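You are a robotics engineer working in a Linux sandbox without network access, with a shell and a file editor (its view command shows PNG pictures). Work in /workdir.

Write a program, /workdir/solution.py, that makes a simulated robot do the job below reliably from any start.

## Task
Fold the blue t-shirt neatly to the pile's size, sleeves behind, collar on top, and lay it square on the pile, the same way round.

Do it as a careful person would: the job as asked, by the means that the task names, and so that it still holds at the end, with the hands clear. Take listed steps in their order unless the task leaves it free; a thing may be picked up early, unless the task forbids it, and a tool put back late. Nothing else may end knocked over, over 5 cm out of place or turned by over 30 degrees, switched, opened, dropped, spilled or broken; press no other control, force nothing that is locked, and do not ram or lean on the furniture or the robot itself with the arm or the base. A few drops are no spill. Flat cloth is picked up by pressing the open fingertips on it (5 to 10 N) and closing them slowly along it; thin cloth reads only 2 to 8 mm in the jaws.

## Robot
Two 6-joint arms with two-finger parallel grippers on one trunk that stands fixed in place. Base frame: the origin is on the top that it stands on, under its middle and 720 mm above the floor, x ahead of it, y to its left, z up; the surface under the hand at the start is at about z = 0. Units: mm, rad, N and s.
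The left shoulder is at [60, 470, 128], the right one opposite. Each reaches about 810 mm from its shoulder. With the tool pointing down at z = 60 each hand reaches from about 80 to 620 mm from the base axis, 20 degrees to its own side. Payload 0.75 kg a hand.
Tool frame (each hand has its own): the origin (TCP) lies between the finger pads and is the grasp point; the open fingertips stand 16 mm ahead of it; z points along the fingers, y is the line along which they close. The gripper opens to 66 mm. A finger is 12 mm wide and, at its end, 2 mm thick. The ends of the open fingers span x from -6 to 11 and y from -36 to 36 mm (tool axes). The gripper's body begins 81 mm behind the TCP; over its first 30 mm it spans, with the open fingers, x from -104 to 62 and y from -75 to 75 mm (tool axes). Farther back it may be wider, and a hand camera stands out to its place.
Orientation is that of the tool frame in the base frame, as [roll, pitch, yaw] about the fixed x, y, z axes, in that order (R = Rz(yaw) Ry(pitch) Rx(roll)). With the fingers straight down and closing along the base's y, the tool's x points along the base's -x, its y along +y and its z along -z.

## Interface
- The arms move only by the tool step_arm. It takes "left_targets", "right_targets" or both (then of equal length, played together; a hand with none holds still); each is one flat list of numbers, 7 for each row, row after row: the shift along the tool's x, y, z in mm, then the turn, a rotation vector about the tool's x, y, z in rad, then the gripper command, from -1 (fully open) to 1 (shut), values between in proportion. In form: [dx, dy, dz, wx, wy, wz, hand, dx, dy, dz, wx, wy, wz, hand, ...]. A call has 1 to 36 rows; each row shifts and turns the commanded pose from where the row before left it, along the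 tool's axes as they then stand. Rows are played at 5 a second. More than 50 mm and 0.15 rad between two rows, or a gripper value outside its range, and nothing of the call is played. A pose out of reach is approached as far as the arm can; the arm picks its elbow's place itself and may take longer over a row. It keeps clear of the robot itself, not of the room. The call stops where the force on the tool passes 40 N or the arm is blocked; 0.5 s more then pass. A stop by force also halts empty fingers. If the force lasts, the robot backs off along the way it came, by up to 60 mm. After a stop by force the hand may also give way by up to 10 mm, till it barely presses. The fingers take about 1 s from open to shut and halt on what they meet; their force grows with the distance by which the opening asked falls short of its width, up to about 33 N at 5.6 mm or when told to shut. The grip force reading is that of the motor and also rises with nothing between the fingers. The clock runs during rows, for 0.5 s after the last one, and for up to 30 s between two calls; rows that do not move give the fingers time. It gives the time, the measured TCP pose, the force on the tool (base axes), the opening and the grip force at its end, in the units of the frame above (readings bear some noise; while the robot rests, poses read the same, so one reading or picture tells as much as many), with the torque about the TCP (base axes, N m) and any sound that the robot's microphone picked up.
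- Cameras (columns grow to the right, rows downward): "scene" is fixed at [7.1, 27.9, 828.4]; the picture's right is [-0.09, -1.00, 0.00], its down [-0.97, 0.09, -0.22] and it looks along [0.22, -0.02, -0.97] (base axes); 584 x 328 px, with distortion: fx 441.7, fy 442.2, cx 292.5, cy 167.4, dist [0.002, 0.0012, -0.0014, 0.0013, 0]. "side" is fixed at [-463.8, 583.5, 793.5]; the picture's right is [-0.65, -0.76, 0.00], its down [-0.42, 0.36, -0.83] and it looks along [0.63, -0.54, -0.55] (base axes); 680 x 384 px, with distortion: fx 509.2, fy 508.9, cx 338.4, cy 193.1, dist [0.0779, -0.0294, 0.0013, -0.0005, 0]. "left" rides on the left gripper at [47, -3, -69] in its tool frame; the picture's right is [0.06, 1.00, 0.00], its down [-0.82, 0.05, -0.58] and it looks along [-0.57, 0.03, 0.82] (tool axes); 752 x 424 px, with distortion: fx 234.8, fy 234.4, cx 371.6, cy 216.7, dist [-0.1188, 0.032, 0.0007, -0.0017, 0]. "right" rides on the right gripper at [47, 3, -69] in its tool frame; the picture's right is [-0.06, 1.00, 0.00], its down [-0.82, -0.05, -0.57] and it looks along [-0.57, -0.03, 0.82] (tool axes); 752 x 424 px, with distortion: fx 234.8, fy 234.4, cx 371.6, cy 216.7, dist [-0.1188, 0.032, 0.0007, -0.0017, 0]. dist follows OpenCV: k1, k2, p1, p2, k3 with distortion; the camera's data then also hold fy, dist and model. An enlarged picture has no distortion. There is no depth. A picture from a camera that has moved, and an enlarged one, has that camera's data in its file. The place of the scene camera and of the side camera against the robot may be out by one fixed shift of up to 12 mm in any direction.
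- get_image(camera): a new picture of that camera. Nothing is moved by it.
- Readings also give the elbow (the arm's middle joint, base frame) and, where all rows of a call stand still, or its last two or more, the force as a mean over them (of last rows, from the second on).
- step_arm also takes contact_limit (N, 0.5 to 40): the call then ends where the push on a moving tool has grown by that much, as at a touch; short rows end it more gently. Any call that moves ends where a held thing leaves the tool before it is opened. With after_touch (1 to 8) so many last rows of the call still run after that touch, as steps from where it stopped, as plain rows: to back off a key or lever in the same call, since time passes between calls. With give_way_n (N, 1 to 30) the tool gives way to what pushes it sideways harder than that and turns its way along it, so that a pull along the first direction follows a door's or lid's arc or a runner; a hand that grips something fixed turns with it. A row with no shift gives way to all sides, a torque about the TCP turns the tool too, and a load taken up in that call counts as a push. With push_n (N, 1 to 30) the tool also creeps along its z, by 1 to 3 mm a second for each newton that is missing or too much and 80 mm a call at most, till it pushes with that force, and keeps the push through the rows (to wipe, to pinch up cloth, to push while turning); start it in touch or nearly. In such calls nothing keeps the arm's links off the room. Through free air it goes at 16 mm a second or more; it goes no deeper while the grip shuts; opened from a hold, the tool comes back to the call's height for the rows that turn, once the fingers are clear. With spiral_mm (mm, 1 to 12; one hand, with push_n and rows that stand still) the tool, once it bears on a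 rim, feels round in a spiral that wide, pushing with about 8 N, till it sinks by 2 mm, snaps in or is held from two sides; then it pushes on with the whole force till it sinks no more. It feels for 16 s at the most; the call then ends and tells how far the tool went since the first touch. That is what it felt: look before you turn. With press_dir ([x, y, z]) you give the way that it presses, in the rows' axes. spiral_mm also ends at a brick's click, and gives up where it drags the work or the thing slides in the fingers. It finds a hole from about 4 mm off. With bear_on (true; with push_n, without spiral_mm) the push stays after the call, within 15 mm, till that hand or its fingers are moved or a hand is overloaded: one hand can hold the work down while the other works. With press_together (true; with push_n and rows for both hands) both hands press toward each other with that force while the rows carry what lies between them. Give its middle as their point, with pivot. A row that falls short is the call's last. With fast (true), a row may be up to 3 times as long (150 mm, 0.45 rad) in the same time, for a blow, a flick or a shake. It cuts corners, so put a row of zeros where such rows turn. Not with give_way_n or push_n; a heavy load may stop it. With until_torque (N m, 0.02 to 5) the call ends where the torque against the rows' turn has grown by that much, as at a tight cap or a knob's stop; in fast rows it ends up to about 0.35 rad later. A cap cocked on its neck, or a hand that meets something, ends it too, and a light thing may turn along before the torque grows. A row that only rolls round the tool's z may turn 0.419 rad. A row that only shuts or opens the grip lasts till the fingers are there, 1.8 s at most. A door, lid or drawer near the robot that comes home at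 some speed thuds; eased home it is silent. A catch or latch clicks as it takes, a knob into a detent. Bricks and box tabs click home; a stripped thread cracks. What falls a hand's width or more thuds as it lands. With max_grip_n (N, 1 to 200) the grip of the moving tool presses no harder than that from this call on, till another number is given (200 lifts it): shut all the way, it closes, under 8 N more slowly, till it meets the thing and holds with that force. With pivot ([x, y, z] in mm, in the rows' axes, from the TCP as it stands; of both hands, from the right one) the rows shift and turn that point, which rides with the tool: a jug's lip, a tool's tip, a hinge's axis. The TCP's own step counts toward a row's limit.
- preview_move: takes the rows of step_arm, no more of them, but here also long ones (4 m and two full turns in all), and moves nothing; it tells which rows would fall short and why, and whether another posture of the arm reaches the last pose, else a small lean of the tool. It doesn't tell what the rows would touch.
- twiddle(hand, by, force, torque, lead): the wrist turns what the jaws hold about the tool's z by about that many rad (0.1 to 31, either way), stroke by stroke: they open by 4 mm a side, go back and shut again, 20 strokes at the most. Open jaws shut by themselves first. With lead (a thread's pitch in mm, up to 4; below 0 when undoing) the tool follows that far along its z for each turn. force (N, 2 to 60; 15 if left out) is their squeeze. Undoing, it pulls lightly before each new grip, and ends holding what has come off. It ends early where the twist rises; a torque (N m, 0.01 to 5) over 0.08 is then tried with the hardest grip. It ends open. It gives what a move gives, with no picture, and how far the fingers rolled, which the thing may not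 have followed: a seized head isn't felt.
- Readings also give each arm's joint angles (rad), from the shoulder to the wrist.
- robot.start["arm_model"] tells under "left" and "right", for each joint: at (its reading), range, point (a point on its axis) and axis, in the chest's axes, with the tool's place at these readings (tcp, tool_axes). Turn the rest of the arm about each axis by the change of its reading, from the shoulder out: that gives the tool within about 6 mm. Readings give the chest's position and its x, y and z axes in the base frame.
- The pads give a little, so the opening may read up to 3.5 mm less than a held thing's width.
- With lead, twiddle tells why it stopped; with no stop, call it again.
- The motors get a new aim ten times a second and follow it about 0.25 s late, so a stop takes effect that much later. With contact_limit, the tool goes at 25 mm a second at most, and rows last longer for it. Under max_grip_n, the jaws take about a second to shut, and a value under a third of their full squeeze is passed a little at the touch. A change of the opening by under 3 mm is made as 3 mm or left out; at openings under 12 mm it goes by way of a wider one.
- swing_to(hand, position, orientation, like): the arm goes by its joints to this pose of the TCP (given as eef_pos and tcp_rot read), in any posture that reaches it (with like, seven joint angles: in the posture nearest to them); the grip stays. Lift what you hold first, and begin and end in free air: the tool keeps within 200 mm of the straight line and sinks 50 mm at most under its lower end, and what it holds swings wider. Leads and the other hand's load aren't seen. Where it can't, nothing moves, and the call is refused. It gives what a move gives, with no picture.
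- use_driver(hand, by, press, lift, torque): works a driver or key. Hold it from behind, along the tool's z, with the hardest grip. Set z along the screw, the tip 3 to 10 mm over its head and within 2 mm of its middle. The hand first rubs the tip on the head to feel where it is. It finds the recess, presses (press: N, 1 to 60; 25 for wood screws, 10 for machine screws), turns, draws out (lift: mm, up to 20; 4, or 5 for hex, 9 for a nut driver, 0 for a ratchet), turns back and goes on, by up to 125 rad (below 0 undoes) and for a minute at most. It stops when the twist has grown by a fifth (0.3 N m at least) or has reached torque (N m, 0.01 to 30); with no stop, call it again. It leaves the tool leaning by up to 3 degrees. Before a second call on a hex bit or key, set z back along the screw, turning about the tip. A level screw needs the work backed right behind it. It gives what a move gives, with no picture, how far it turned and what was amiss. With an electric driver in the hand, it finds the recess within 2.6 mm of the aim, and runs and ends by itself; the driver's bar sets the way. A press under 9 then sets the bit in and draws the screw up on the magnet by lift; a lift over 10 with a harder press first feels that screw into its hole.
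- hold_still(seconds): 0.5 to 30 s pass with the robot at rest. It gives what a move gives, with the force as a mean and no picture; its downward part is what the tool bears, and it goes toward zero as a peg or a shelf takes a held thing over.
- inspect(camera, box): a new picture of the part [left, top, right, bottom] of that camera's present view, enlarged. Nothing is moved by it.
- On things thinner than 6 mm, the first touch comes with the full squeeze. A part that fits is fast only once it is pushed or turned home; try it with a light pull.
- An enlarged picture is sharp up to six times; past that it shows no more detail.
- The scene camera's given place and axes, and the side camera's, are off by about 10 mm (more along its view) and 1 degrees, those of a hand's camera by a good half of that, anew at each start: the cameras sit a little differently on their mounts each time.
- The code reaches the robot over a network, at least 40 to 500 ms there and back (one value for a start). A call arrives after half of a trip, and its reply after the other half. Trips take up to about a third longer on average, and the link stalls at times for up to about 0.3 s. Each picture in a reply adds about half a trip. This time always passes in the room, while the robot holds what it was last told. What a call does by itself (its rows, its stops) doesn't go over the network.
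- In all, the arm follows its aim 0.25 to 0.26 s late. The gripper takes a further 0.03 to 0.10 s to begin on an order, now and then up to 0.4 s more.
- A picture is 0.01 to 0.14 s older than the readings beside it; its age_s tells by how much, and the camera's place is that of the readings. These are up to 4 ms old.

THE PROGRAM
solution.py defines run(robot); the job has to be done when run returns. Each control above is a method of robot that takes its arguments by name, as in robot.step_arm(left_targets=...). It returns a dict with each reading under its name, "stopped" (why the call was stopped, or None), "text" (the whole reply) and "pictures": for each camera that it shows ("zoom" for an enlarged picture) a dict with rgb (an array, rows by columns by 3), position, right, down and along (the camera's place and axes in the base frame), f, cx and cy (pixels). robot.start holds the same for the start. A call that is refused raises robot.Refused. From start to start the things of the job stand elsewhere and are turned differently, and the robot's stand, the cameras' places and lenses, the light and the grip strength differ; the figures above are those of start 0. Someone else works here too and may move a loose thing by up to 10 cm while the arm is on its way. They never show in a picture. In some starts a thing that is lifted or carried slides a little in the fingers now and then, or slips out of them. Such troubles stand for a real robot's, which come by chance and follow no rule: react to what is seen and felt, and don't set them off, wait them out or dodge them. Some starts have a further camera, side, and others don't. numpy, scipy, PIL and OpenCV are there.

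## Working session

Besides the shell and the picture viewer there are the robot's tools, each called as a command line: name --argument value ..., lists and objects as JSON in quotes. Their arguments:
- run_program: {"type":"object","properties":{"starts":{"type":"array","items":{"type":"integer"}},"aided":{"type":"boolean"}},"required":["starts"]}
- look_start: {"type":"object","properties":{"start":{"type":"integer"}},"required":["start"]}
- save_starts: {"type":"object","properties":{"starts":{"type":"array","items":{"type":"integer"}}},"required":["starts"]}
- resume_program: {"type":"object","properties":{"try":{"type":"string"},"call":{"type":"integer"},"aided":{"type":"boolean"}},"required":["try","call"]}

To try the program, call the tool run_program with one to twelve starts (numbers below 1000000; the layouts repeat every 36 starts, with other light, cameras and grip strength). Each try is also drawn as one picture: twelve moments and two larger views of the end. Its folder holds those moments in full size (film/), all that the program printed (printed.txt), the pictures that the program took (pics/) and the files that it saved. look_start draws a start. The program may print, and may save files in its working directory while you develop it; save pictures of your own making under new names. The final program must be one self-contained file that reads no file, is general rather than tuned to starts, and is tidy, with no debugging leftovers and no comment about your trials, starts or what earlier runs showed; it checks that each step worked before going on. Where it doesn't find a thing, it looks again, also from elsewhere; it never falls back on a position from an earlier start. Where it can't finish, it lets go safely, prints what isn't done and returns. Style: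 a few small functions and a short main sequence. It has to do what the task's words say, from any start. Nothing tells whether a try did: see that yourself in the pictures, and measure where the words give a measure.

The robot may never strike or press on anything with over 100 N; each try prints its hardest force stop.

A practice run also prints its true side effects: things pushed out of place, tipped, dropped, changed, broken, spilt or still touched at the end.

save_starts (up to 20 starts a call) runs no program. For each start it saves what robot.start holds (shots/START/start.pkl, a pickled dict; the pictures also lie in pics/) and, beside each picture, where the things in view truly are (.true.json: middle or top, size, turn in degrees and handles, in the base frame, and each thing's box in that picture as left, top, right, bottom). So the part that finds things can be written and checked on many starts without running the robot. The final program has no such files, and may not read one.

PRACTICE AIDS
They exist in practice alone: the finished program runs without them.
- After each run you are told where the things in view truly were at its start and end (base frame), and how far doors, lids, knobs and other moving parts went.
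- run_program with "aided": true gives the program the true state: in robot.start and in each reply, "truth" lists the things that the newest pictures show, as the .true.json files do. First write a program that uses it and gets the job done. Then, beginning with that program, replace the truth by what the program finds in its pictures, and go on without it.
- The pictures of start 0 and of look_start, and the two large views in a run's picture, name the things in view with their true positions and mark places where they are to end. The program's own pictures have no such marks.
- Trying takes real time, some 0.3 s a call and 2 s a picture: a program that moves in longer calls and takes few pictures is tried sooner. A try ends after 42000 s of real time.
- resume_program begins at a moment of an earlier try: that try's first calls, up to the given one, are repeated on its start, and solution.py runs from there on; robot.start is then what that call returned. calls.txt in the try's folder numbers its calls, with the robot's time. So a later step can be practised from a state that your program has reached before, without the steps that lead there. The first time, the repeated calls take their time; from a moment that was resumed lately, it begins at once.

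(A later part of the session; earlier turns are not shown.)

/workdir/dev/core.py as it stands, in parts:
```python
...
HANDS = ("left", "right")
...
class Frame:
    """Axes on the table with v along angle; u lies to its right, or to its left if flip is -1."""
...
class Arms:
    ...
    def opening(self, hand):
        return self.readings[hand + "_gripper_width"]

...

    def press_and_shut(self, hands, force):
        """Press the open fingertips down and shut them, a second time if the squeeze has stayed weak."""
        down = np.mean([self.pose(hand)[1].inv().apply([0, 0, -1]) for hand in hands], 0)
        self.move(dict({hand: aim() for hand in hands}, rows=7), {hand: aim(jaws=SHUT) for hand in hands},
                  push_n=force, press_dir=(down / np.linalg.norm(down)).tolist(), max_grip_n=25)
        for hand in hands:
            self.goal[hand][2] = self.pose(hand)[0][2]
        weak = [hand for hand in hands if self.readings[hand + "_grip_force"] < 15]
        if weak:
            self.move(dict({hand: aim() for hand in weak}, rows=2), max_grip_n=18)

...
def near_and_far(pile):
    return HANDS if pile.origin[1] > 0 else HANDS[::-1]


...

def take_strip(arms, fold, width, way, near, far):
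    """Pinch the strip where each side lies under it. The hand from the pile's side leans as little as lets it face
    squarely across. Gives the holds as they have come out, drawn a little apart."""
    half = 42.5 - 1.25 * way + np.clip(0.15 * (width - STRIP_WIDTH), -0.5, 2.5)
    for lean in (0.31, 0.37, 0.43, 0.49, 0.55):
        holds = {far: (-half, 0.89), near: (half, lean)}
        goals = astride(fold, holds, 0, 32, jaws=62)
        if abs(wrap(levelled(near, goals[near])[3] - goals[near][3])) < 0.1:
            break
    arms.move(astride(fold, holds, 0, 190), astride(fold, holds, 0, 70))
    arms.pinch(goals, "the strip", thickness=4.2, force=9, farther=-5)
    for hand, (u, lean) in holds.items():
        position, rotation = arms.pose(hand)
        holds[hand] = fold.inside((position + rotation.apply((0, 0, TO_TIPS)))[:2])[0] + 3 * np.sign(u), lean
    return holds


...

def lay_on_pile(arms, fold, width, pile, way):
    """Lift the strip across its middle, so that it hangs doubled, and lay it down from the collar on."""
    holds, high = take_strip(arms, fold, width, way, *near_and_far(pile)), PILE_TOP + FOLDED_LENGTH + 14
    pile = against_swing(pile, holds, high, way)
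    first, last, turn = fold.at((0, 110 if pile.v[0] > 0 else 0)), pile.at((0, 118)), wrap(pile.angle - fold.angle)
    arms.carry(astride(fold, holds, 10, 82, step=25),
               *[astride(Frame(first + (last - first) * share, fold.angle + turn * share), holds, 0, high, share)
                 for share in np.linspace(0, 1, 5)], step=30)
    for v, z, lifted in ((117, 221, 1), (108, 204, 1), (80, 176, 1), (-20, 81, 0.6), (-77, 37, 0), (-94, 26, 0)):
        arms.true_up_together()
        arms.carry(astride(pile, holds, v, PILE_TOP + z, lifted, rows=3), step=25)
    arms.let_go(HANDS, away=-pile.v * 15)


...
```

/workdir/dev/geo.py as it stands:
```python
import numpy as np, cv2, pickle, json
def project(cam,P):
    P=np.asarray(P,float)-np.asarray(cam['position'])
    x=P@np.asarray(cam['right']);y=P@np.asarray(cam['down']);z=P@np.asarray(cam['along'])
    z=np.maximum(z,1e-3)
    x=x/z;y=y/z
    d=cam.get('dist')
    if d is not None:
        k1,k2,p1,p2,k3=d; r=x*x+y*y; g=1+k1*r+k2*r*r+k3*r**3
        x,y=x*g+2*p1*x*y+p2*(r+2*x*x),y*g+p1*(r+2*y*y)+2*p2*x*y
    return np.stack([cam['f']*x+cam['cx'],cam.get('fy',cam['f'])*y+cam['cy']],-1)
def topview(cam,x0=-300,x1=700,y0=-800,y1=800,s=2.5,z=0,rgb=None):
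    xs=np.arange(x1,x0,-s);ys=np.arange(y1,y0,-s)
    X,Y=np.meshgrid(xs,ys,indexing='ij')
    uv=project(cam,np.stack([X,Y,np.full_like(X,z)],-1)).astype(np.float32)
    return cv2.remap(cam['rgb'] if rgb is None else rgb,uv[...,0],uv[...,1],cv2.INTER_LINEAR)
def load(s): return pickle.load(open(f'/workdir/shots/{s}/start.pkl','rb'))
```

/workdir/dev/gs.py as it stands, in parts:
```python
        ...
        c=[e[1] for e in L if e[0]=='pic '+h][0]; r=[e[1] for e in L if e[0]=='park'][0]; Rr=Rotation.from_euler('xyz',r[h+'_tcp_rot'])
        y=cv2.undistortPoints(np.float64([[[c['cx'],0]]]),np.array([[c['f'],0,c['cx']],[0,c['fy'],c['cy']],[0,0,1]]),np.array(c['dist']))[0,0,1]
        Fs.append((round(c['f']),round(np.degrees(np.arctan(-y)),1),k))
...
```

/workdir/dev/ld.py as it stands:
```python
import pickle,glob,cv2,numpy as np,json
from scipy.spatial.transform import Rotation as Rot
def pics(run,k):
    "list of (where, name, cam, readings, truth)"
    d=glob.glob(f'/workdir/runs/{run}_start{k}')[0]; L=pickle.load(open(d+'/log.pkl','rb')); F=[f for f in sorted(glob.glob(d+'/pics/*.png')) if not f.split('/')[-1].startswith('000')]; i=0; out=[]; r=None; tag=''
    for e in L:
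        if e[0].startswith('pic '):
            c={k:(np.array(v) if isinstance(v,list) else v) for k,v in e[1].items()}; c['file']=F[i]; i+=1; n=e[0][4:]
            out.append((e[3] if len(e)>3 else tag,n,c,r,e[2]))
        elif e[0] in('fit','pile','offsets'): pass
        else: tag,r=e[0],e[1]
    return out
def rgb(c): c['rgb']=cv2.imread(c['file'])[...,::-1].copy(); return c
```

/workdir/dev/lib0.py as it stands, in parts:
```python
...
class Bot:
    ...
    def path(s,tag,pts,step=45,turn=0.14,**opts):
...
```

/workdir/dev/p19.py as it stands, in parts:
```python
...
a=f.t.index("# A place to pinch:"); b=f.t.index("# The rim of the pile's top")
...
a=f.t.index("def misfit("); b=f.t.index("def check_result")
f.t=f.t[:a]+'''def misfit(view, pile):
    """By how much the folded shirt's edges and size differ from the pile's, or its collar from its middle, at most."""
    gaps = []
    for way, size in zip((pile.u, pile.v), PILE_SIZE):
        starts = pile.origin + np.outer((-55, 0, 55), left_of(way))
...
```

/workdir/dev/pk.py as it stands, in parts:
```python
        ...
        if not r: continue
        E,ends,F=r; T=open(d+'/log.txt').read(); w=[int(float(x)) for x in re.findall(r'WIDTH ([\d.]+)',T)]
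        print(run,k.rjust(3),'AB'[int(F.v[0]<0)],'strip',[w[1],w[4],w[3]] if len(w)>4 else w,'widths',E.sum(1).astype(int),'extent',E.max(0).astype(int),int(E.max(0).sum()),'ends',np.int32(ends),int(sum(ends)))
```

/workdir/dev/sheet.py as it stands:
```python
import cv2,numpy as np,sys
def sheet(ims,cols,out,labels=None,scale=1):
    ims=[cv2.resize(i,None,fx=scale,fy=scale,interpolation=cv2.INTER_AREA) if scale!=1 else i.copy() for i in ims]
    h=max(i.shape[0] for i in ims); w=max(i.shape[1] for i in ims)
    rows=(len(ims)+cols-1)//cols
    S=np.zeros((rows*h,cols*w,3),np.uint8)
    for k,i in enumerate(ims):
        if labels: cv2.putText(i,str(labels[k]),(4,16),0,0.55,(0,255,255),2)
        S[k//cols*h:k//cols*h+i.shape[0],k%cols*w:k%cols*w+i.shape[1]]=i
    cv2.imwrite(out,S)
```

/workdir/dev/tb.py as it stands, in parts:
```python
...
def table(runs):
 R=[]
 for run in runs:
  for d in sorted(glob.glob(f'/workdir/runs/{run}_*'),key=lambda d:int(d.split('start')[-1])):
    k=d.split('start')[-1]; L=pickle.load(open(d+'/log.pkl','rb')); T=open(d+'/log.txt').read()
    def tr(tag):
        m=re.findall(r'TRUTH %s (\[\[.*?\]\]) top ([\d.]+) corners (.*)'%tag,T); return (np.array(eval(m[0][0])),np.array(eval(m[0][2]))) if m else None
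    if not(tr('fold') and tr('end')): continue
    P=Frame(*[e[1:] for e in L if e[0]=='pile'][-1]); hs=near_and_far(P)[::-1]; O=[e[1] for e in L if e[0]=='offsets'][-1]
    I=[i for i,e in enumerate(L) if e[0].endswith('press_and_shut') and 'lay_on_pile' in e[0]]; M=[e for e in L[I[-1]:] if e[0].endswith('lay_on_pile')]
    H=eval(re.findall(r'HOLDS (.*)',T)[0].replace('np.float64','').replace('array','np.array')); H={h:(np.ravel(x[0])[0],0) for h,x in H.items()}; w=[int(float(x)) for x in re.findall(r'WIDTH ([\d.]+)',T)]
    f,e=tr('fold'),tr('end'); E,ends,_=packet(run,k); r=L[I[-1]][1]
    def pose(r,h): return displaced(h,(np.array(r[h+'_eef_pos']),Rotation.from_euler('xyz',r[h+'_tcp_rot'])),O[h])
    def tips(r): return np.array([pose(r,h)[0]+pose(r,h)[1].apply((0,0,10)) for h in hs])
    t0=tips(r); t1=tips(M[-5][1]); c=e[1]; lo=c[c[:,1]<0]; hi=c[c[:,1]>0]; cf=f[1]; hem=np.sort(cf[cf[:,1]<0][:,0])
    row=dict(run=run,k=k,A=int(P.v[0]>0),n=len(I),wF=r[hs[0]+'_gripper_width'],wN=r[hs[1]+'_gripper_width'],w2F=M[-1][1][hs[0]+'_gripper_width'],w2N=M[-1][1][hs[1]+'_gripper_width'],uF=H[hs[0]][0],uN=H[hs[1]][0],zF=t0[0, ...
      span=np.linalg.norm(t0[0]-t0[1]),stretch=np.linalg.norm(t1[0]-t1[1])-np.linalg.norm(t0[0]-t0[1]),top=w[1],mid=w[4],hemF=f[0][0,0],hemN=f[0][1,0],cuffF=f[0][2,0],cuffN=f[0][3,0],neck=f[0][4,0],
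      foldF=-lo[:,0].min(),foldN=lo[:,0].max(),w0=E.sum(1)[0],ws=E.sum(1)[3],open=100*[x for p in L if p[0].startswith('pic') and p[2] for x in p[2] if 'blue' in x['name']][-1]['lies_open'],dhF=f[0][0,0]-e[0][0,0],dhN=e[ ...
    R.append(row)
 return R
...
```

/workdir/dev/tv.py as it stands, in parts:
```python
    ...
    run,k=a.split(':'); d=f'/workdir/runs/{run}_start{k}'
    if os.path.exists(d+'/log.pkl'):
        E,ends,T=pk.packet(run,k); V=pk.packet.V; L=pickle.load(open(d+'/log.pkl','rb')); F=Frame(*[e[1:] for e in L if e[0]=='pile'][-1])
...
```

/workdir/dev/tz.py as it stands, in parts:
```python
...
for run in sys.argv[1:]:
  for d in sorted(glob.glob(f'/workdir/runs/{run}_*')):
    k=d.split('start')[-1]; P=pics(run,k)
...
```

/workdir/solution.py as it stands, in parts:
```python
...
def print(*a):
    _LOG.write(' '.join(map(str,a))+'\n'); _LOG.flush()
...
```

```bash
cd /workdir/dev; cp core.py ../solution.py; grep -E "TRUTH|MID|pressed|CRASH|Not done" ../runs/055_start444/log.txt | cut -c1-220; python3 - <<'EOF'
from off import *
P=pics('055',444); Q=[p for p in P if p[1] in HANDS]; print([(p[0],p[1]) for p in Q])
sheet([cv2.imread(p[2]['file']) for p in Q],2,'/workdir/view/a.png',[p[0] for p in Q],1)
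EOF
```

```text
  TRUTH before [[-41, 40, 52], [45, 41, 54], [-23, 53, 63], [-23, 34, 45], [-3, 107, 43]] top 83.0 corners [[84, -105], [86, 97], [-81, 102], [-80, -107]]
   MID [129.0, -204.0, 59.0] 0.28
  pressed at [  40.5 -215.5   64.5]
  TRUTH pressed [[-40, 39, 53], [46, 41, 55], [-21, 52, 64], [-22, 35, 45], [-1, 107, 44]] top 82.0 corners [[84, -114], [88, 96], [-79, 102], [-79, -108]]
   MID [127.0, -204.0, 57.0] 0.29
  TRUTH after 45 -92 [[-41, 40, 52], [46, 41, 55], [-22, 52, 62], [-23, 34, 44], [-1, 107, 43]] top 82.0 corners [[84, -112], [87, 97], [-79, 102], [-80, -107]]
   MID [128.0, -204.0, 58.0] 0.29
  pressed at [  75.3 -132.6   64.1]
  TRUTH pressed [[-40, 39, 52], [46, 41, 55], [-23, 51, 63], [-23, 34, 45], [-2, 106, 43]] top 80.0 corners [[83, -113], [86, 96], [-79, 102], [-79, -109]]
   MID [127.0, -204.0, 57.0] 0.29
  TRUTH after -45 -92 [[-41, 40, 52], [46, 41, 55], [-22, 52, 63], [-23, 34, 44], [-1, 107, 43]] top 81.0 corners [[84, -112], [87, 97], [-79, 102], [-81, -109]]
   MID [128.0, -204.0, 58.0] 0.29
  pressed at [  97.9 -261.4   65.8]
  TRUTH pressed [[-40, 40, 52], [47, 40, 50], [-18, 52, 63], [-22, 35, 45], [4, 107, 43]] top 81.0 corners [[84, -112], [92, 95], [-76, 102], [-83, -105]]
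   MID [128.0, -205.0, 56.0] 0.29
  TRUTH after 65 -20 [[-40, 40, 51], [48, 43, 53], [-20, 52, 61], [-23, 34, 44], [2, 107, 43]] top 81.0 corners [[84, -114], [92, 96], [-76, 102], [-83, -105]]
   MID [128.0, -205.0, 57.0] 0.29
  pressed at [ 149.3 -142.5   66.2]
  TRUTH pressed [[-41, 42, 48], [47, 43, 53], [-22, 53, 60], [-23, 33, 45], [-1, 108, 43]] top 79.0 corners [[84, -112], [88, 97], [-79, 103], [-84, -105]]
   MID [128.0, -204.0, 55.0] 0.29
  TRUTH after -65 -20 [[-41, 43, 50], [47, 43, 53], [-21, 53, 61], [-23, 34, 46], [0, 107, 43]] top 79.0 corners [[84, -113], [89, 97], [-78, 103], [-84, -106]]
   MID [128.0, -205.0, 56.0] 0.29
  TRUTH done [[-41, 43, 50], [47, 43, 53], [-21, 53, 61], [-23, 34, 46], [0, 107, 43]] top 79.0 corners [[84, -113], [89, 97], [-78, 103], [-84, -106]]
   MID [128.0, -205.0, 56.0] 0.29
[('body.look_at_pile', 'right'), ('body.profile', 'left'), ('body.look_at_pile', 'right'), ('body.profile', 'left')]
```

View /workdir/view/a.png

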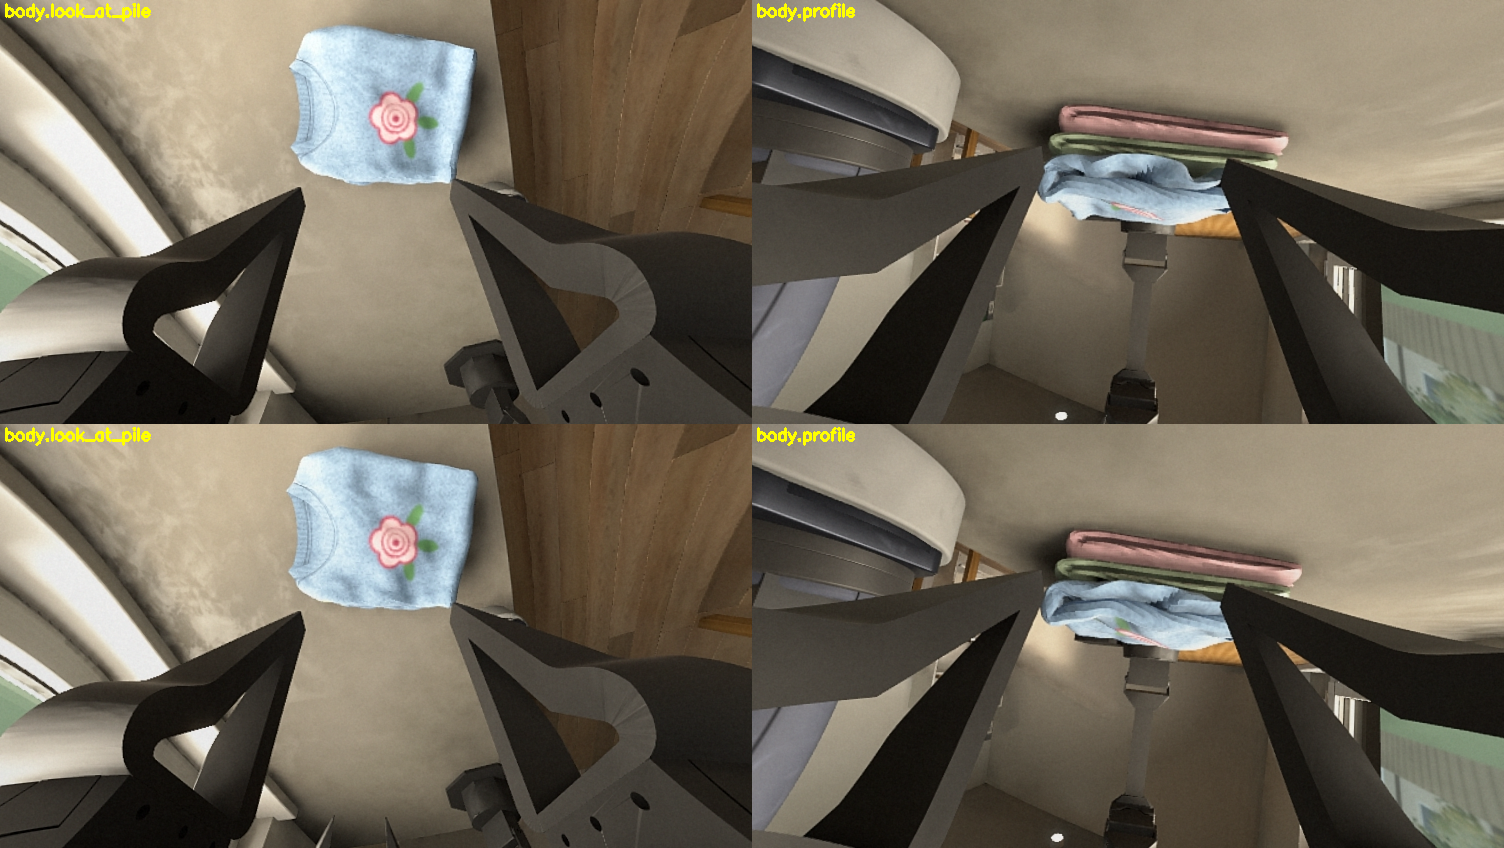

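```bash
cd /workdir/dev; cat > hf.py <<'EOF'
# hf.py RUNS : hem corners before and after the last step
from off import *
import re
R=[]
for run in sys.argv[1:]:
  for d in sorted(glob.glob(f'/workdir/runs/{run}_*')):
    k=d.split('start')[-1]; T=open(d+'/log.txt').read(); L=pickle.load(open(d+'/log.pkl','rb'))
    f=re.findall(r'TRUTH fold (\[\[.*?\]\])',T); e=re.findall(r'TRUTH end (\[\[.*?\]\])',T); h=re.findall(r'HOLDS (.*)',T)
    if not(f and e and h): continue
    f=np.array(eval(f[0])); e=np.array(eval(e[0])); h=eval(h[0].replace('np.float64',''))
    P=Frame(*[x[1:] for x in L if x[0]=='pile'][-1]); near,far=near_and_far(P); b=int(P.v[0]<0)
    E=[x for x in L if x[0].startswith('lay_on_pile') and 'let_go' not in x[0]]; i=max(i for i,x in enumerate(E) if 'take_strip' in x[0]); n=sum('press_and_shut' in x[0] for x in E)
    w=[E[i+1][1][x+'_gripper_width'] for x in(far,near)]
    # own corner 0 is on the far side, 1 on the near side
    wid=[float(x) for x in re.findall(r'WIDTH ([\d.]+)',T)]
    R.append((b,run,int(k),int(k)%36,*f[0],*f[1],h[far][0],h[near][0],h[near][1],*w,n,wid[4],wid[3],*e[0],*e[1]))
pickle.dump(R,open('/tmp/hf.pkl','wb'))
for b in(0,1):
  print('AB'[b],'strip far corner | near corner | holds, lean | jaws far near, n | width mid hem | END far corner | near corner')
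  for r in sorted([r for r in R if r[0]==b],key=lambda r:r[-3]-r[-6]): print(r[1],r[2],'L%2d %4d %4d %2d | %4d %4d %2d | %3d %3d %.2f | %.1f %.1f %d | %3d %3d | %4d %3d %2d | %4d %3d %2d'%r[3:])
EOF
python3 hf.py 039 040 041 042 045 047 052
```

```text
A strip far corner | near corner | holds, lean | jaws far near, n | width mid hem | END far corner | near corner
047 412 L16  -24 -183  2 |   47 -190  2 | -45  44 0.31 | 5.5 5.9 1 | 180 181 |  -28  58 52 |    7  36 50
042 377 L17  -17 -186  2 |   52 -193  2 | -44  44 0.31 | 5.5 6.0 1 | 179 178 |  -12  49 58 |   34  50 57
047 294 L 6  -24 -193  2 |   67 -195  2 | -43  44 0.31 | 6.4 6.7 1 | 176 181 |  -24  69 53 |   28  25 51
052 417 L21  -23 -192  2 |   74 -188  2 | -46  45 0.31 | 5.9 6.1 1 | 183 190 |  -18  47 51 |   52  43 50
040 309 L21  -17 -195  2 |   53 -195  2 | -46  44 0.31 | 6.5 6.1 1 | 183 192 |  -22  65 49 |   50  51 52
042 361 L 1  -29 -196  2 |   63 -191  2 | -44  47 0.31 | 6.0 6.6 1 | 179 189 |  -44  80 49 |   29  46 62
039 259 L 7  -23 -191  2 |   61 -194 11 | -44  47 0.31 | 5.8 5.8 1 | 185 192 |  -26  40 48 |   49  65 54
039 266 L14  -33 -189  2 |   59 -192  2 | -43  43 0.31 | 5.6 6.4 1 | 175 177 |  -46  61 51 |   31  55 51
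039 275 L23  -34 -196  2 |   42 -193  2 | -44  44 0.31 | 7.0 5.9 2 | 177 180 |  -58  65 45 |   19  42 52
042 372 L12  -13 -190  2 |   53 -195  2 | -45  46 0.31 | 5.6 6.5 1 | 180 184 |  -42  47 46 |   35  47 51
039 255 L 3  -28 -189  2 |   40 -193  5 | -43  42 0.31 | 6.3 5.7 2 | 167 179 |  -54  63 45 |   29  55 49
041 330 L 6  -16 -197  2 |   64 -196  3 | -43  43 0.31 | 6.2 5.3 1 | 173 181 |  -42  69 48 |   41  45 55
052 444 L12  -17 -196  2 |   48 -194  1 | -43  45 0.31 | 6.6 6.2 1 | 175 183 |  -37  40 52 |   49  40 54
039 268 L16  -24 -189  2 |   64 -181  3 | -45  46 0.31 | 5.7 6.2 1 | 180 192 |  -51  55 49 |   40  54 60
039 258 L 6  -28 -194  2 |   74 -181  1 | -45  45 0.31 | 6.4 5.7 1 | 183 181 |  -46  69 46 |   51  50 52
041 346 L22  -19 -199  2 |   75 -196  2 | -43  45 0.31 | 5.2 6.4 1 | 174 184 |  -40  69 45 |   60  56 49
052 448 L16  -19 -186  2 |   54 -189  2 | -45  46 0.31 | 6.1 6.5 1 | 180 191 |  -52  40 47 |   48  58 51
040 294 L 6  -28 -210  2 |   48 -197  3 | -44  43 0.31 | 5.5 5.2 1 | 126 146 |  -66  87 47 |   38  43 55
041 331 L 7  -22 -196  2 |   65 -194  2 | -43  43 0.31 | 6.7 6.3 1 | 163 172 |  -34  63 48 |   74  58 60
052 435 L 3  -15 -189  2 |   54 -190  2 | -45  46 0.31 | 5.2 5.6 1 | 184 184 |  -44  46 48 |   68  55 51
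047 413 L17  -18 -189  2 |   63 -192  2 | -42  43 0.31 | 6.6 6.4 1 | 174 183 |  -22  53 45 |   97  42 51
B strip far corner | near corner | holds, lean | jaws far near, n | width mid hem | END far corner | near corner
047 416 L20  -19 -189  2 |   29 -184  2 | -44  43 0.31 | 5.5 6.0 1 | 177 175 |  -13  47 51 |   22  42 46
045 370 L10  -27 -196  2 |   34 -191  2 | -41  43 0.31 | 6.2 5.9 1 | 171 189 |  -11  48 48 |   26  35 54
041 342 L18  -25 -188  2 |   35 -171  2 | -41  42 0.43 | 5.3 5.3 1 | 165 162 |  -21  48 58 |   18  47 53
047 406 L10  -50 -187  6 |   25 -187  2 | -42  42 0.31 | 5.5 5.8 1 | 173 180 |  -26  51 44 |   15  46 48
052 426 L30  -37 -194  2 |   30 -174  2 | -43  44 0.31 | 5.1 5.3 1 | 189 175 |  -24  43 58 |   20  53 51
045 317 L29  -24 -189  2 |   48 -184  2 | -42  41 0.31 | 5.5 6.4 2 | 167 172 |  -11  43 46 |   34  46 46
045 369 L 9  -28 -204  5 |  -25 -163  2 | -43  42 0.49 | 4.8 5.4 1 | 175 162 |  -27  28 65 |   18  49 47
040 316 L28  -25 -188  2 |   31 -187  2 | -43  43 0.31 | 5.5 5.9 1 | 175 177 |  -25  58 45 |   21  53 47
045 364 L 4  -63 -200  2 |   28 -182  2 | -43  42 0.31 | 5.0 5.5 1 | 177 178 |  -26  46 51 |   23  39 50
042 390 L30  -48 -192  4 |    2 -172  2 | -42  44 0.31 | 5.2 5.8 2 | 174 182 |  -45  76 45 |    5  51 49
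041 356 L32  -58 -192  2 |   27 -188  2 | -43  41 0.49 | 6.0 6.5 2 | 177 177 |  -20  35 46 |   32  29 48
045 390 L30  -61 -199  2 |   20 -181  2 | -45  46 0.31 | 5.3 6.2 1 | 186 182 |  -51  68 61 |    5  42 54
040 317 L29  -36 -179  2 |   54 -178  2 | -44  43 0.31 | 5.5 5.8 2 | 176 193 |  -31  56 46 |   26  48 57
041 344 L20  -24 -184  2 |   52 -193  2 | -41  41 0.31 | 5.3 5.8 1 | 169 183 |  -28  38 54 |   29  53 68
039 281 L29  -27 -175  2 |   51 -190  2 | -48  47 0.31 | 6.0 5.8 1 | 185 187 |  -17  45 58 |   43  50 53
042 380 L20  -16 -186  2 |   63 -182  1 | -42  41 0.31 | 5.5 6.4 1 | 167 174 |  -25  43 54 |   35  40 47
045 380 L20  -20 -195  2 |   31 -190  1 | -42  42 0.31 | 5.7 6.0 1 | 171 175 |  -39  53 48 |   21  35 53
039 282 L30  -45 -185  2 |   14 -181  2 | -48  46 0.31 | 5.5 6.0 1 | 185 185 |  -29  57 47 |   33  54 49
052 424 L28  -30 -194  2 |    9 -184  2 | -39  42 0.31 | 5.6 5.6 2 | 169 175 |  -44  60 50 |   19  33 50
041 353 L29  -33 -182  2 |   21 -189  2 | -41  41 0.31 | 5.9 5.9 1 | 175 172 |  -36  49 48 |   28  54 49
042 370 L10  -35 -186  2 |   15 -186  2 | -42  42 0.31 | 5.6 5.3 1 | 158 172 |  -30  61 46 |   34  38 44
042 393 L33  -38 -192  2 |   27 -191  2 | -41  40 0.31 | 5.3 6.1 1 | 167 182 |  -33  52 54 |   31  40 61
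052 425 L29  -26 -191  2 |   49 -184  2 | -45  43 0.31 | 5.8 5.8 1 | 183 183 |  -37  54 47 |   27  47 45
039 279 L27  -72 -187  2 |   46 -180  2 | -46  45 0.31 | 5.9 5.9 1 | 180 190 |  -40  54 54 |   25  32 51
047 414 L18  -46 -193  2 |   22 -177  2 | -42  44 0.37 | 5.4 5.4 1 | 171 175 |  -54  45 43 |   11  40 56
052 423 L27  -31 -188  2 |   32 -182  2 | -43  45 0.31 | 5.5 6.1 1 | 176 181 |  -38  24 59 |   31  45 57
040 308 L20  -23 -188  3 |   64 -184  2 | -43  44 0.31 | 6.0 6.3 1 | 170 193 |  -25  46 55 |   47  53 57
040 321 L33  -53 -200  2 |   38 -190  2 | -46  43 0.31 | 5.4 5.8 1 | 183 189 |  -42  53 46 |   32  50 55
042 365 L 5  -47 -211  3 |   -8 -175  2 | -42  41 0.55 | 5.3 5.3 1 | 161 166 |  -52  85 51 |   23  50 53
047 407 L11  -43 -199  3 |   11 -180  1 | -45  43 0.31 | 5.5 5.7 2 | 181 180 |  -49  79 43 |   26  46 53
041 352 L28  -28 -186  2 |   41 -187  1 | -41  42 0.31 | 5.0 5.9 1 | 172 187 |  -46  51 53 |   30  40 66
045 335 L11  -32 -196  3 |   12 -183  1 | -43  41 0.31 | 5.8 5.8 2 | 172 173 |  -46  72 43 |   31  22 49
042 386 L26  -49 -195  2 |   36 -191  2 | -43  41 0.43 | 5.9 5.9 1 | 173 189 |  -46  50 46 |   32  41 49
052 429 L33  -42 -201  2 |   20 -189  1 | -43  41 0.31 | 5.0 5.2 1 | 178 181 |  -42  72 45 |   36  28 47
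045 386 L26  -44 -199  2 |   35 -191  2 | -44  41 0.55 | 6.1 5.9 1 | 176 181 |  -46  66 49 |   33  53 48
045 393 L33  -49 -202  2 |   30 -183  2 | -41  40 0.31 | 4.9 6.5 1 | 170 179 |  -42  73 43 |   38  33 50
040 293 L 5  -40 -203  2 |   15 -180  2 | -47  44 0.55 | 6.3 6.3 1 | 184 175 |  -59  66 49 |   23  40 54
039 272 L20  -14 -175  2 |   61 -189  2 | -44  45 0.31 | 5.2 5.5 1 | 175 187 |  -20  42 53 |   64  39 53
041 351 L27  -64 -189  2 |   31 -185  2 | -44  43 0.31 | 5.7 5.4 1 | 173 178 |  -54  54 57 |   34  46 51
047 378 L18  -52 -190  2 |   28 -170  2 | -42  42 0.43 | 5.5 5.6 1 | 167 173 |  -47  68 48 |   42  55 47
039 280 L28  -35 -183  2 |   28 -192  2 | -44  43 0.31 | 6.1 6.1 1 | 163 175 |  -48  72 47 |   44  69 50
042 378 L18  -58 -183  2 |   35 -176  2 | -42  44 0.31 | 5.1 6.2 1 | 167 188 |  -43  48 53 |   50  37 52
047 306 L18  -43 -192  2 |   15 -175  2 | -43  42 0.55 | 5.9 4.1 1 | 169 172 |  -47  67 49 |   46  42 46
047 356 L32  -79 -183  2 |   39 -178  2 | -45  42 0.55 | 6.0 6.5 2 | 183 183 |  -43  50 46 |   51  51 55
040 292 L 4  -41 -188  2 |   46 -178  2 | -44  44 0.31 | 6.4 5.3 1 | 179 186 |  -42  61 47 |   53  48 56
040 319 L31  -37 -194  2 |   38 -183  2 | -45  45 0.31 | 5.2 5.6 1 | 180 181 |  -55  63 53 |   40  55 55
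040 318 L30  -58 -184  2 |   49 -178  2 | -43  45 0.31 | 5.1 4.8 1 | 211 193 |  -67  61 49 |   32  45 49
045 387 L27  -38 -197  2 |   45 -176  2 | -42  42 0.31 | 5.4 5.3 1 | 172 180 |  -52  80 46 |   48  40 56
052 450 L18  -43 -198  2 |    9 -183  2 | -44  44 0.55 | 5.3 5.6 1 | 179 177 |  -60  70 44 |   40  56 49
042 369 L 9 -107 -159  2 |   57 -178  2 | -45  43 0.43 | 5.8 6.1 1 | 196 199 |  -66  48 58 |   37  39 49
039 257 L 5  -44 -189  2 |   31 -185  2 | -44  44 0.31 | 5.6 6.2 1 | 174 181 |  -38  43 47 |   69  36 58
042 387 L27  -42 -201  2 |    1 -173  2 | -42  41 0.31 | 5.2 5.6 1 | 170 173 |  -43  75 53 |   65  47 45
041 354 L30  -55 -195  2 |   17 -173  1 | -42  45 0.31 | 5.1 5.7 1 | 177 183 |  -63  63 46 |   46  67 52
041 335 L11  -57 -183  2 |   20 -184  2 | -45  43 0.31 | 5.8 6.1 1 | 180 188 |  -67  64 55 |   45  32 46
052 473 L 5  -49 -199  2 |   21 -181  2 | -43  41 0.43 | 4.8 5.3 1 | 174 184 |  -69  61 47 |   43  42 51
040 306 L18  -57 -177  2 |   21 -180  2 | -53  47 0.55 | 5.6 5.4 2 | 183 175 |  -67  45 61 |   46  44 51
047 365 L 5  -33 -199  2 |   27 -190  1 | -42  41 0.49 | 4.9 5.3 1 | 177 188 |  -63  63 57 |   56  49 46
052 437 L 5  -46 -198  2 |   16 -186  2 | -42  41 0.55 | 5.7 5.7 1 | 170 181 |  -75  69 50 |   53  58 48
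047 401 L 5  -49 -199  2 |   10 -186  2 | -44  43 0.43 | 5.3 4.8 2 | 182 179 |  -79  48 47 |   55  34 46
045 378 L18  -59 -196 13 |   10 -176  2 | -43  42 0.37 | 4.4 5.3 1 | 168 176 |  -85  69 44 |   51  42 48
040 315 L27  -49 -185  2 |   30 -186  1 | -57  47 0.31 | 4.1 5.7 2 | 200 194 | -129  39  9 |   18  40 57
041 329 L 5  -86 -173  1 |   34 -196  2 | -49  40 0.55 | 4.9 5.8 2 | 175 197 | -106  34 19 |   62  56 46
045 365 L 5  -59 -205  3 |   11 -183  2 | -42  40 0.55 | 4.9 5.1 1 | 170 184 | -125  71 29 |   73  48 57
```

```bash
cd /workdir/dev; cat > hf2.py <<'EOF'
from off import *
import re
R=[]
for run in sys.argv[1:]:
  for d in sorted(glob.glob(f'/workdir/runs/{run}_*')):
    k=d.split('start')[-1]; T=open(d+'/log.txt').read(); L=pickle.load(open(d+'/log.pkl','rb'))
    f=re.findall(r'TRUTH fold (\[\[.*?\]\])',T); e=re.findall(r'TRUTH end (\[\[.*?\]\])',T)
    if not(f and e): continue
    f=np.array(eval(f[0])); e=np.array(eval(e[0]))
    P=Frame(*[x[1:] for x in L if x[0]=='pile'][-1]); near,far=near_and_far(P); b=int(P.v[0]<0)
    E=[x for x in L if x[0].startswith('lay_on_pile') and 'let_go' not in x[0]]; i=max(i for i,x in enumerate(E) if 'take_strip' in x[0])
    S=[x for x in E if 'press_and_shut' in x[0]]
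    s=' / '.join('%.1f(%2.0f) %.1f(%2.0f)'%tuple(x[1][h+q] for h in(far,near) for q in('_gripper_width','_grip_force')) for x in S)
    R.append((b,S[-1][1][far+'_gripper_width'],run,k,'L%2d'%(int(k)%36),'strip %4d %4d end %4d %4d'%(f[0,0],f[1,0],e[0,0],e[1,0]),'lifted %.1f %.1f last %.1f %.1f |'%(*[E[i+1][1][h+'_gripper_width'] for h in(far,near)],*[E[-1][1][h+'_gripper_width'] for h in(far,near)]),s,'RETRY' if any('open_jaws' in x[0] for x in E) else ''))
for r in sorted(R): print('AB'[r[0]],*r[2:])
EOF
python3 hf2.py 034 035 036 039 040 041 042 045 047 052
```

```text
A 035 214 L34 strip  -22   47 end  -64   35 lifted 5.0 4.7 last 5.0 4.7 | 5.0(30) 5.4(27) 
A 041 346 L22 strip  -19   75 end  -40   60 lifted 5.2 6.4 last 5.2 6.4 | 5.2(31) 7.0(27) 
A 036 223 L 7 strip   -7   59 end  -26   26 lifted 5.1 6.2 last 5.1 6.2 | 5.4(32) 6.9(24) 
A 052 435 L 3 strip  -15   54 end  -44   68 lifted 5.2 5.6 last 5.2 5.6 | 5.6(30) 5.6(22) 
A 040 294 L 6 strip  -28   48 end  -66   38 lifted 5.5 5.2 last 5.5 5.2 | 5.8(28) 5.8(24) 
A 035 159 L15 strip   -8   90 end  -37   63 lifted 5.5 5.9 last 5.5 5.9 | 5.9(28) 6.2(30) 
A 036 224 L 8 strip  -13   56 end  -23   47 lifted 5.3 5.6 last 5.3 5.6 | 5.9(30) 5.9(30) 
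A 039 266 L14 strip  -33   59 end  -46   31 lifted 5.6 6.4 last 5.6 6.4 | 5.9(29) 6.6(26) 
A 039 268 L16 strip  -24   64 end  -51   40 lifted 5.7 6.2 last 5.7 6.2 | 5.9(29) 6.5(29) 
A 042 372 L12 strip  -13   53 end  -42   35 lifted 5.6 6.5 last 5.3 6.5 | 5.9(24) 6.5(25) 
A 034 178 L34 strip  -25   57 end  -42   15 lifted 5.8 5.8 last 6.1 5.8 | 6.1(18) 6.5(13) / 6.1(18) 6.1(16) 
A 036 251 L35 strip  -20   58 end  -31   65 lifted 5.9 5.9 last 5.9 5.9 | 6.2(24) 6.8(24) 
A 042 361 L 1 strip  -29   63 end  -44   29 lifted 6.0 6.6 last 6.3 6.6 | 6.3(17) 7.2(20) 
A 047 412 L16 strip  -24   47 end  -28    7 lifted 5.5 5.9 last 5.5 5.9 | 6.3(19) 6.7(18) 
A 041 330 L 6 strip  -16   64 end  -42   41 lifted 6.2 5.3 last 6.2 5.3 | 6.4(28) 5.3(28) 
A 036 230 L14 strip  -25   75 end  -55   55 lifted 6.1 6.1 last 6.1 6.1 | 6.5(18) 6.5(16) 
A 039 259 L 7 strip  -23   61 end  -26   49 lifted 5.8 5.8 last 5.8 5.8 | 6.5(29) 6.1(24) 
A 052 417 L21 strip  -23   74 end  -18   52 lifted 5.9 6.1 last 5.5 6.1 | 6.5(27) 6.5(26) 
A 034 123 L15 strip    0   47 end  -14   39 lifted 6.6 5.9 last 6.6 6.3 | 6.6(19) 6.3(18) 
A 034 129 L21 strip  -24   58 end  -35   36 lifted 5.8 6.5 last 5.5 6.6 | 6.6(23) 6.9(24) 
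A 036 222 L 6 strip  -24   46 end  -52    3 lifted 5.7 7.0 last 5.7 7.0 | 6.6(16) 7.5(20) 
A 036 238 L22 strip  -18   67 end  -40   84 lifted 6.0 5.7 last 6.0 5.8 | 7.5(10) 6.4(18) / 6.6(19) 6.4(18) 
A 034 216 L 0 strip  -17   52 end  -32   35 lifted 6.5 5.9 last 6.5 5.9 | 6.7(27) 6.1(30) 
A 042 377 L17 strip  -17   52 end  -12   34 lifted 5.5 6.0 last 5.5 6.0 | 6.7(24) 6.2(27) 
A 034 127 L19 strip  -37   33 end  -26   49 lifted 6.5 6.3 last 6.1 6.3 | 6.8(27) 6.5(28) 
A 035 168 L24 strip  -22   44 end  -33   50 lifted 6.4 5.7 last 6.4 5.7 | 6.9(24) 5.9(26) 
A 039 255 L 3 strip  -28   40 end  -54   29 lifted 6.3 5.7 last 6.3 5.7 | 6.9(18) 6.6(12) / 6.9(19) 6.0(20) 
A 039 258 L 6 strip  -28   74 end  -46   51 lifted 6.4 5.7 last 6.4 5.7 | 6.9(17) 6.7(17) 
A 034 111 L 3 strip  -15   64 end  -38   60 lifted 6.5 6.0 last 6.5 6.0 | 7.0(28) 6.2(28) 
A 035 147 L 3 strip  -20   92 end  -37   70 lifted 6.0 6.0 last 5.8 6.0 | 7.0(24) 6.6(24) 
A 041 331 L 7 strip  -22   65 end  -34   74 lifted 6.7 6.3 last 6.7 6.3 | 7.0(19) 6.7(18) 
A 047 294 L 6 strip  -24   67 end  -24   28 lifted 6.4 6.7 last 6.7 6.7 | 7.0(26) 7.0(28) 
A 052 444 L12 strip  -17   48 end  -37   49 lifted 6.6 6.2 last 6.2 6.2 | 7.0(23) 6.6(25) 
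A 034 132 L24 strip  -22   42 end  -29   44 lifted 6.2 6.8 last 6.2 6.8 | 8.0(15) 7.0(20) / 7.2(18) 7.0(20) 
A 035 252 L 0 strip  -20   45 end  -28   42 lifted 6.4 6.6 last 6.4 6.6 | 7.2(22) 7.4(13) / 7.2(22) 7.0(20) 
A 040 309 L21 strip  -17   53 end  -22   50 lifted 6.5 6.1 last 6.1 6.1 | 7.2(24) 6.8(23) 
A 047 413 L17 strip  -18   63 end  -22   97 lifted 6.6 6.4 last 6.6 6.4 | 7.2(16) 6.8(15) 
A 052 448 L16 strip  -19   54 end  -52   48 lifted 6.1 6.5 last 6.0 6.4 | 7.2(18) 6.8(17) 
A 039 275 L23 strip  -34   42 end  -58   19 lifted 7.0 5.9 last 7.0 5.9 | 7.8(17) 6.7( 8) / 7.8(17) 5.9(16) 
B 040 315 L27 strip  -49   30 end -129   18 lifted 4.1 5.7 last 4.1 5.7 | 4.1(24) 6.2(29) / 4.3(32) 6.2(30) RETRY
B 036 243 L27 strip  -67    6 end  -92   29 lifted 4.3 5.4 last 4.3 5.4 | 3.6(33) 6.1(27) / 4.7(32) 6.1(27) 
B 034 149 L 5 strip  -49   42 end  -73   30 lifted 4.4 5.5 last 4.8 5.9 | 4.8(30) 7.0(23) 
B 045 378 L18 strip  -59   10 end  -85   51 lifted 4.4 5.3 last 4.3 5.3 | 4.8(33) 5.5(30) 
B 042 378 L18 strip  -58   35 end  -43   50 lifted 5.1 6.2 last 5.0 6.3 | 5.2(31) 6.8(25) 
B 035 126 L18 strip  -58   21 end  -50   32 lifted 5.0 6.2 last 5.0 6.2 | 5.3(16) 7.0(14) / 5.3(17) 6.2(21) 
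B 036 221 L 5 strip  -34   39 end  -39   43 lifted 5.0 6.2 last 5.0 6.2 | 5.3(28) 6.7(26) 
B 041 342 L18 strip  -25   35 end  -21   18 lifted 5.3 5.3 last 4.9 5.3 | 5.3(32) 5.7(27) 
B 041 352 L28 strip  -28   41 end  -46   30 lifted 5.0 5.9 last 5.0 5.9 | 5.3(32) 6.3(27) 
B 047 365 L 5 strip  -33   27 end  -63   56 lifted 4.9 5.3 last 4.9 5.3 | 5.3(32) 6.1(31) 
B 052 473 L 5 strip  -49   21 end  -69   43 lifted 4.8 5.3 last 4.7 5.3 | 5.3(31) 5.9(29) 
B 035 173 L29 strip  -68   31 end  -75   20 lifted 5.1 5.4 last 5.1 5.4 | 5.4(33) 5.8(30) 
B 036 249 L33 strip  -45   25 end  -28   38 lifted 4.8 5.1 last 4.4 5.3 | 5.4(30) 5.6(32) 
B 040 318 L30 strip  -58   49 end  -67   32 lifted 5.1 4.8 last 5.1 4.8 | 5.4(27) 5.1(31) 
B 041 354 L30 strip  -55   17 end  -63   46 lifted 5.1 5.7 last 5.1 5.7 | 5.4(30) 6.3(24) 
B 045 369 L 9 strip  -28  -25 end  -27   18 lifted 4.8 5.4 last 4.8 5.4 | 5.4(32) 5.8(30) 
B 047 414 L18 strip  -46   22 end  -54   11 lifted 5.4 5.4 last 5.4 5.4 | 5.4(31) 5.8(28) 
B 052 429 L33 strip  -42   20 end  -42   36 lifted 5.0 5.2 last 5.0 5.2 | 5.4(27) 5.4(32) 
B 034 137 L29 strip  -32   39 end  -27   12 lifted 5.3 5.8 last 5.3 5.8 | 5.5(31) 6.0(30) 
B 039 272 L20 strip  -14   61 end  -20   64 lifted 5.2 5.5 last 5.2 5.5 | 5.5(29) 5.9(30) 
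B 045 364 L 4 strip  -63   28 end  -26   23 lifted 5.0 5.5 last 5.0 5.5 | 5.5(29) 5.8(31) 
B 045 365 L 5 strip  -59   11 end -125   73 lifted 4.9 5.1 last 4.9 5.1 | 5.5(30) 5.5(31) 
B 052 426 L30 strip  -37   30 end  -24   20 lifted 5.1 5.3 last 5.1 5.3 | 5.5(30) 5.9(25) 
B 036 236 L20 strip  -23   69 end  -34   30 lifted 5.3 5.6 last 5.0 5.6 | 5.6(24) 5.9(25) 
B 042 387 L27 strip  -42    1 end  -43   65 lifted 5.2 5.6 last 5.1 5.6 | 5.6(32) 6.0(29) 
B 045 387 L27 strip  -38   45 end  -52   48 lifted 5.4 5.3 last 5.5 5.3 | 5.6(31) 5.4(32) 
B 052 450 L18 strip  -43    9 end  -60   40 lifted 5.3 5.6 last 5.3 5.6 | 5.6(29) 5.9(23) 
B 041 351 L27 strip  -64   31 end  -54   34 lifted 5.7 5.4 last 5.7 5.4 | 5.7(28) 5.7(32) 
B 042 365 L 5 strip  -47   -8 end  -52   23 lifted 5.3 5.3 last 5.3 5.3 | 5.7(31) 5.5(32) 
B 042 393 L33 strip  -38   27 end  -33   31 lifted 5.3 6.1 last 4.9 6.1 | 5.7(30) 6.8(26) 
B 045 393 L33 strip  -49   30 end  -42   38 lifted 4.9 6.5 last 4.9 6.5 | 5.7(31) 6.8(24) 
B 047 378 L18 strip  -52   28 end  -47   42 lifted 5.5 5.6 last 5.5 5.6 | 5.7(31) 6.0(27) 
B 047 416 L20 strip  -19   29 end  -13   22 lifted 5.5 6.0 last 5.2 6.0 | 5.7(30) 6.2(24) 
B 034 154 L10 strip  -34   30 end  -45   25 lifted 5.2 5.5 last 5.2 5.5 | 5.8(30) 5.5(31) 
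B 039 257 L 5 strip  -44   31 end  -38   69 lifted 5.6 6.2 last 5.4 6.2 | 5.8(26) 6.6(24) 
B 040 306 L18 strip  -57   21 end  -67   46 lifted 5.6 5.4 last 5.6 5.4 | 4.0(27) 5.8(31) / 5.8(30) 5.8(31) RETRY
B 041 329 L 5 strip  -86   34 end -106   62 lifted 4.9 5.8 last 4.9 5.8 | 3.8(33) 6.1(30) / 5.8(24) 6.1(30) RETRY
B 045 390 L30 strip  -61   20 end  -51    5 lifted 5.3 6.2 last 5.3 6.2 | 5.8(15) 6.6(18) 
B 047 406 L10 strip  -50   25 end  -26   15 lifted 5.5 5.8 last 5.5 5.8 | 5.8(25) 6.0(26) 
B 034 140 L32 strip  -49   46 end  -35   59 lifted 5.9 5.6 last 5.9 5.9 | 5.9(29) 5.9(24) 
B 035 185 L 5 strip  -38   33 end  -82   38 lifted 5.3 5.5 last 5.3 5.5 | 5.9(30) 6.1(30) 
B 042 380 L20 strip  -16   63 end  -25   35 lifted 5.5 6.4 last 5.3 6.4 | 5.9(30) 6.8(25) 
B 047 407 L11 strip  -43   11 end  -49   26 lifted 5.5 5.7 last 5.5 5.7 | 6.8(10) 6.6(10) / 5.9(19) 5.9(18) 
B 039 282 L30 strip  -45   14 end  -29   33 lifted 5.5 6.0 last 5.5 6.0 | 6.0(28) 6.2(30) 
B 040 319 L31 strip  -37   38 end  -55   40 lifted 5.2 5.6 last 5.2 5.6 | 6.0(25) 5.6(29) 
B 041 344 L20 strip  -24   52 end  -28   29 lifted 5.3 5.8 last 5.3 5.8 | 6.0(24) 6.3(24) 
B 042 370 L10 strip  -35   15 end  -30   34 lifted 5.6 5.3 last 5.6 5.3 | 6.0(25) 5.5(32) 
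B 047 401 L 5 strip  -49   10 end  -79   55 lifted 5.3 4.8 last 5.3 4.8 | 6.7(14) 5.8(14) / 6.0(19) 5.8(14) 
B 035 177 L33 strip  -45   21 end  -46   36 lifted 5.8 5.4 last 5.8 5.4 | 6.1(27) 5.4(30) 
B 040 321 L33 strip  -53   38 end  -42   32 lifted 5.4 5.8 last 5.4 5.8 | 6.1(24) 6.5(29) 
B 042 369 L 9 strip -107   57 end  -66   37 lifted 5.8 6.1 last 5.8 6.1 | 6.1(30) 6.7(23) 
B 045 317 L29 strip  -24   48 end  -11   34 lifted 5.5 6.4 last 5.5 6.4 | 6.7(10) 7.0(15) / 6.1(19) 7.0(14) 
B 045 335 L11 strip  -32   12 end  -46   31 lifted 5.8 5.8 last 5.8 5.8 | 6.5(14) 6.5(11) / 6.1(18) 5.8(18) 
B 045 380 L20 strip  -20   31 end  -39   21 lifted 5.7 6.0 last 5.7 6.0 | 6.1(30) 6.4(25) 
B 052 423 L27 strip  -31   32 end  -38   31 lifted 5.5 6.1 last 5.5 6.2 | 6.1(23) 6.6(26) 
B 052 425 L29 strip  -26   49 end  -37   27 lifted 5.8 5.8 last 5.8 5.8 | 6.1(29) 6.1(30) 
B 035 134 L26 strip  -41   28 end  -34   41 lifted 6.0 5.8 last 6.0 5.8 | 6.4(19) 7.1( 8) / 6.2(18) 6.2(16) 
B 039 279 L27 strip  -72   46 end  -40   25 lifted 5.9 5.9 last 5.9 5.9 | 6.2(28) 5.9(30) 
B 039 281 L29 strip  -27   51 end  -17   43 lifted 6.0 5.8 last 6.0 5.8 | 6.2(24) 6.0(29) 
B 042 390 L30 strip  -48    2 end  -45    5 lifted 5.2 5.8 last 5.2 5.8 | 6.2(16) 6.5(14) / 6.2(15) 5.9(20) 
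B 047 306 L18 strip  -43   15 end  -47   46 lifted 5.9 4.1 last 5.9 4.1 | 6.2(27) 4.3(32) 
B 052 424 L28 strip  -30    9 end  -44   19 lifted 5.6 5.6 last 5.6 5.6 | 6.2(16) 6.2(14) / 6.2(16) 5.6(20) 
B 035 176 L32 strip  -38   42 end  -49   16 lifted 5.9 5.9 last 5.9 5.9 | 6.3(27) 6.3(27) 
B 042 386 L26 strip  -49   36 end  -46   32 lifted 5.9 5.9 last 5.7 5.9 | 6.3(23) 6.1(30) 
B 045 386 L26 strip  -44   35 end  -46   33 lifted 6.1 5.9 last 6.1 5.9 | 6.3(27) 6.1(27) 
B 034 141 L33 strip  -41   33 end  -36   34 lifted 5.7 6.6 last 5.1 6.8 | 6.4(16) 7.3(20) 
B 036 227 L11 strip  -42   43 end  -43   45 lifted 6.2 5.5 last 6.0 5.5 | 6.4(28) 5.8(29) 
B 040 316 L28 strip  -25   31 end  -25   21 lifted 5.5 5.9 last 5.5 5.9 | 6.4(23) 6.4(28) 
B 040 317 L29 strip  -36   54 end  -31   26 lifted 5.5 5.8 last 5.5 5.8 | 7.0(12) 6.7(12) / 6.4(17) 6.1(18) 
B 045 370 L10 strip  -27   34 end  -11   26 lifted 6.2 5.9 last 6.2 5.9 | 6.4(24) 6.2(30) 
B 040 308 L20 strip  -23   64 end  -25   47 lifted 6.0 6.3 last 5.8 6.3 | 6.5(16) 6.6(20) 
B 041 335 L11 strip  -57   20 end  -67   45 lifted 5.8 6.1 last 5.8 6.1 | 6.5(16) 6.5(15) 
B 041 356 L32 strip  -58   27 end  -20   32 lifted 6.0 6.5 last 6.0 6.5 | 7.2(12) 7.5(11) / 6.5(20) 6.8(19) 
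B 052 437 L 5 strip  -46   16 end  -75   53 lifted 5.7 5.7 last 5.7 5.7 | 6.5(18) 6.1(19) 
B 036 246 L30 strip  -51   19 end  -50   52 lifted 5.9 6.6 last 5.9 6.6 | 6.6(18) 7.3(18) 
B 039 280 L28 strip  -35   28 end  -48   44 lifted 6.1 6.1 last 6.1 6.1 | 6.8(16) 6.5(16) 
B 047 356 L32 strip  -79   39 end  -43   51 lifted 6.0 6.5 last 6.0 6.5 | 7.2(12) 7.5(12) / 6.8(19) 6.8(18) 
B 040 292 L 4 strip  -41   46 end  -42   53 lifted 6.4 5.3 last 6.4 5.3 | 6.9(25) 5.5(30) 
B 041 353 L29 strip  -33   21 end  -36   28 lifted 5.9 5.9 last 5.5 5.9 | 7.0(24) 5.9(26) 
B 040 293 L 5 strip  -40   15 end  -59   23 lifted 6.3 6.3 last 6.3 6.3 | 7.2(20) 6.3(16) 
B 035 153 L 9 strip  -39   37 end  -33   24 lifted 6.5 6.1 last 6.8 6.1 | 8.0(16) 8.0( 7) / 8.0(16) 6.8(18) 
```

```bash
cd /workdir/dev; python3 - <<'EOF'
import cv2,glob,os,json,numpy as np
from sheet import sheet
ims=[];lab=[]
for k in (480,481,482,483,484,485,487,489,490,491):
    d=f'/workdir/runs/053_start{k}/pics/'; P=sorted(glob.glob(d+'*.png')); n=[int(os.path.basename(p)[:3]) for p in P]
    i=[i for i in range(1,len(P)) if n[i]>85 and n[i]==n[i-1]+1 and P[i].endswith('left.png') and P[i-1].endswith('right.png')][0]
    ims.append(cv2.resize(cv2.imread(P[i])[0:260,240:520],None,fx=1.15,fy=1.15)); lab.append(str(k))
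sheet(ims,5,'/workdir/view/a.png',lab,1)
EOF
```

```text
(no output)
```

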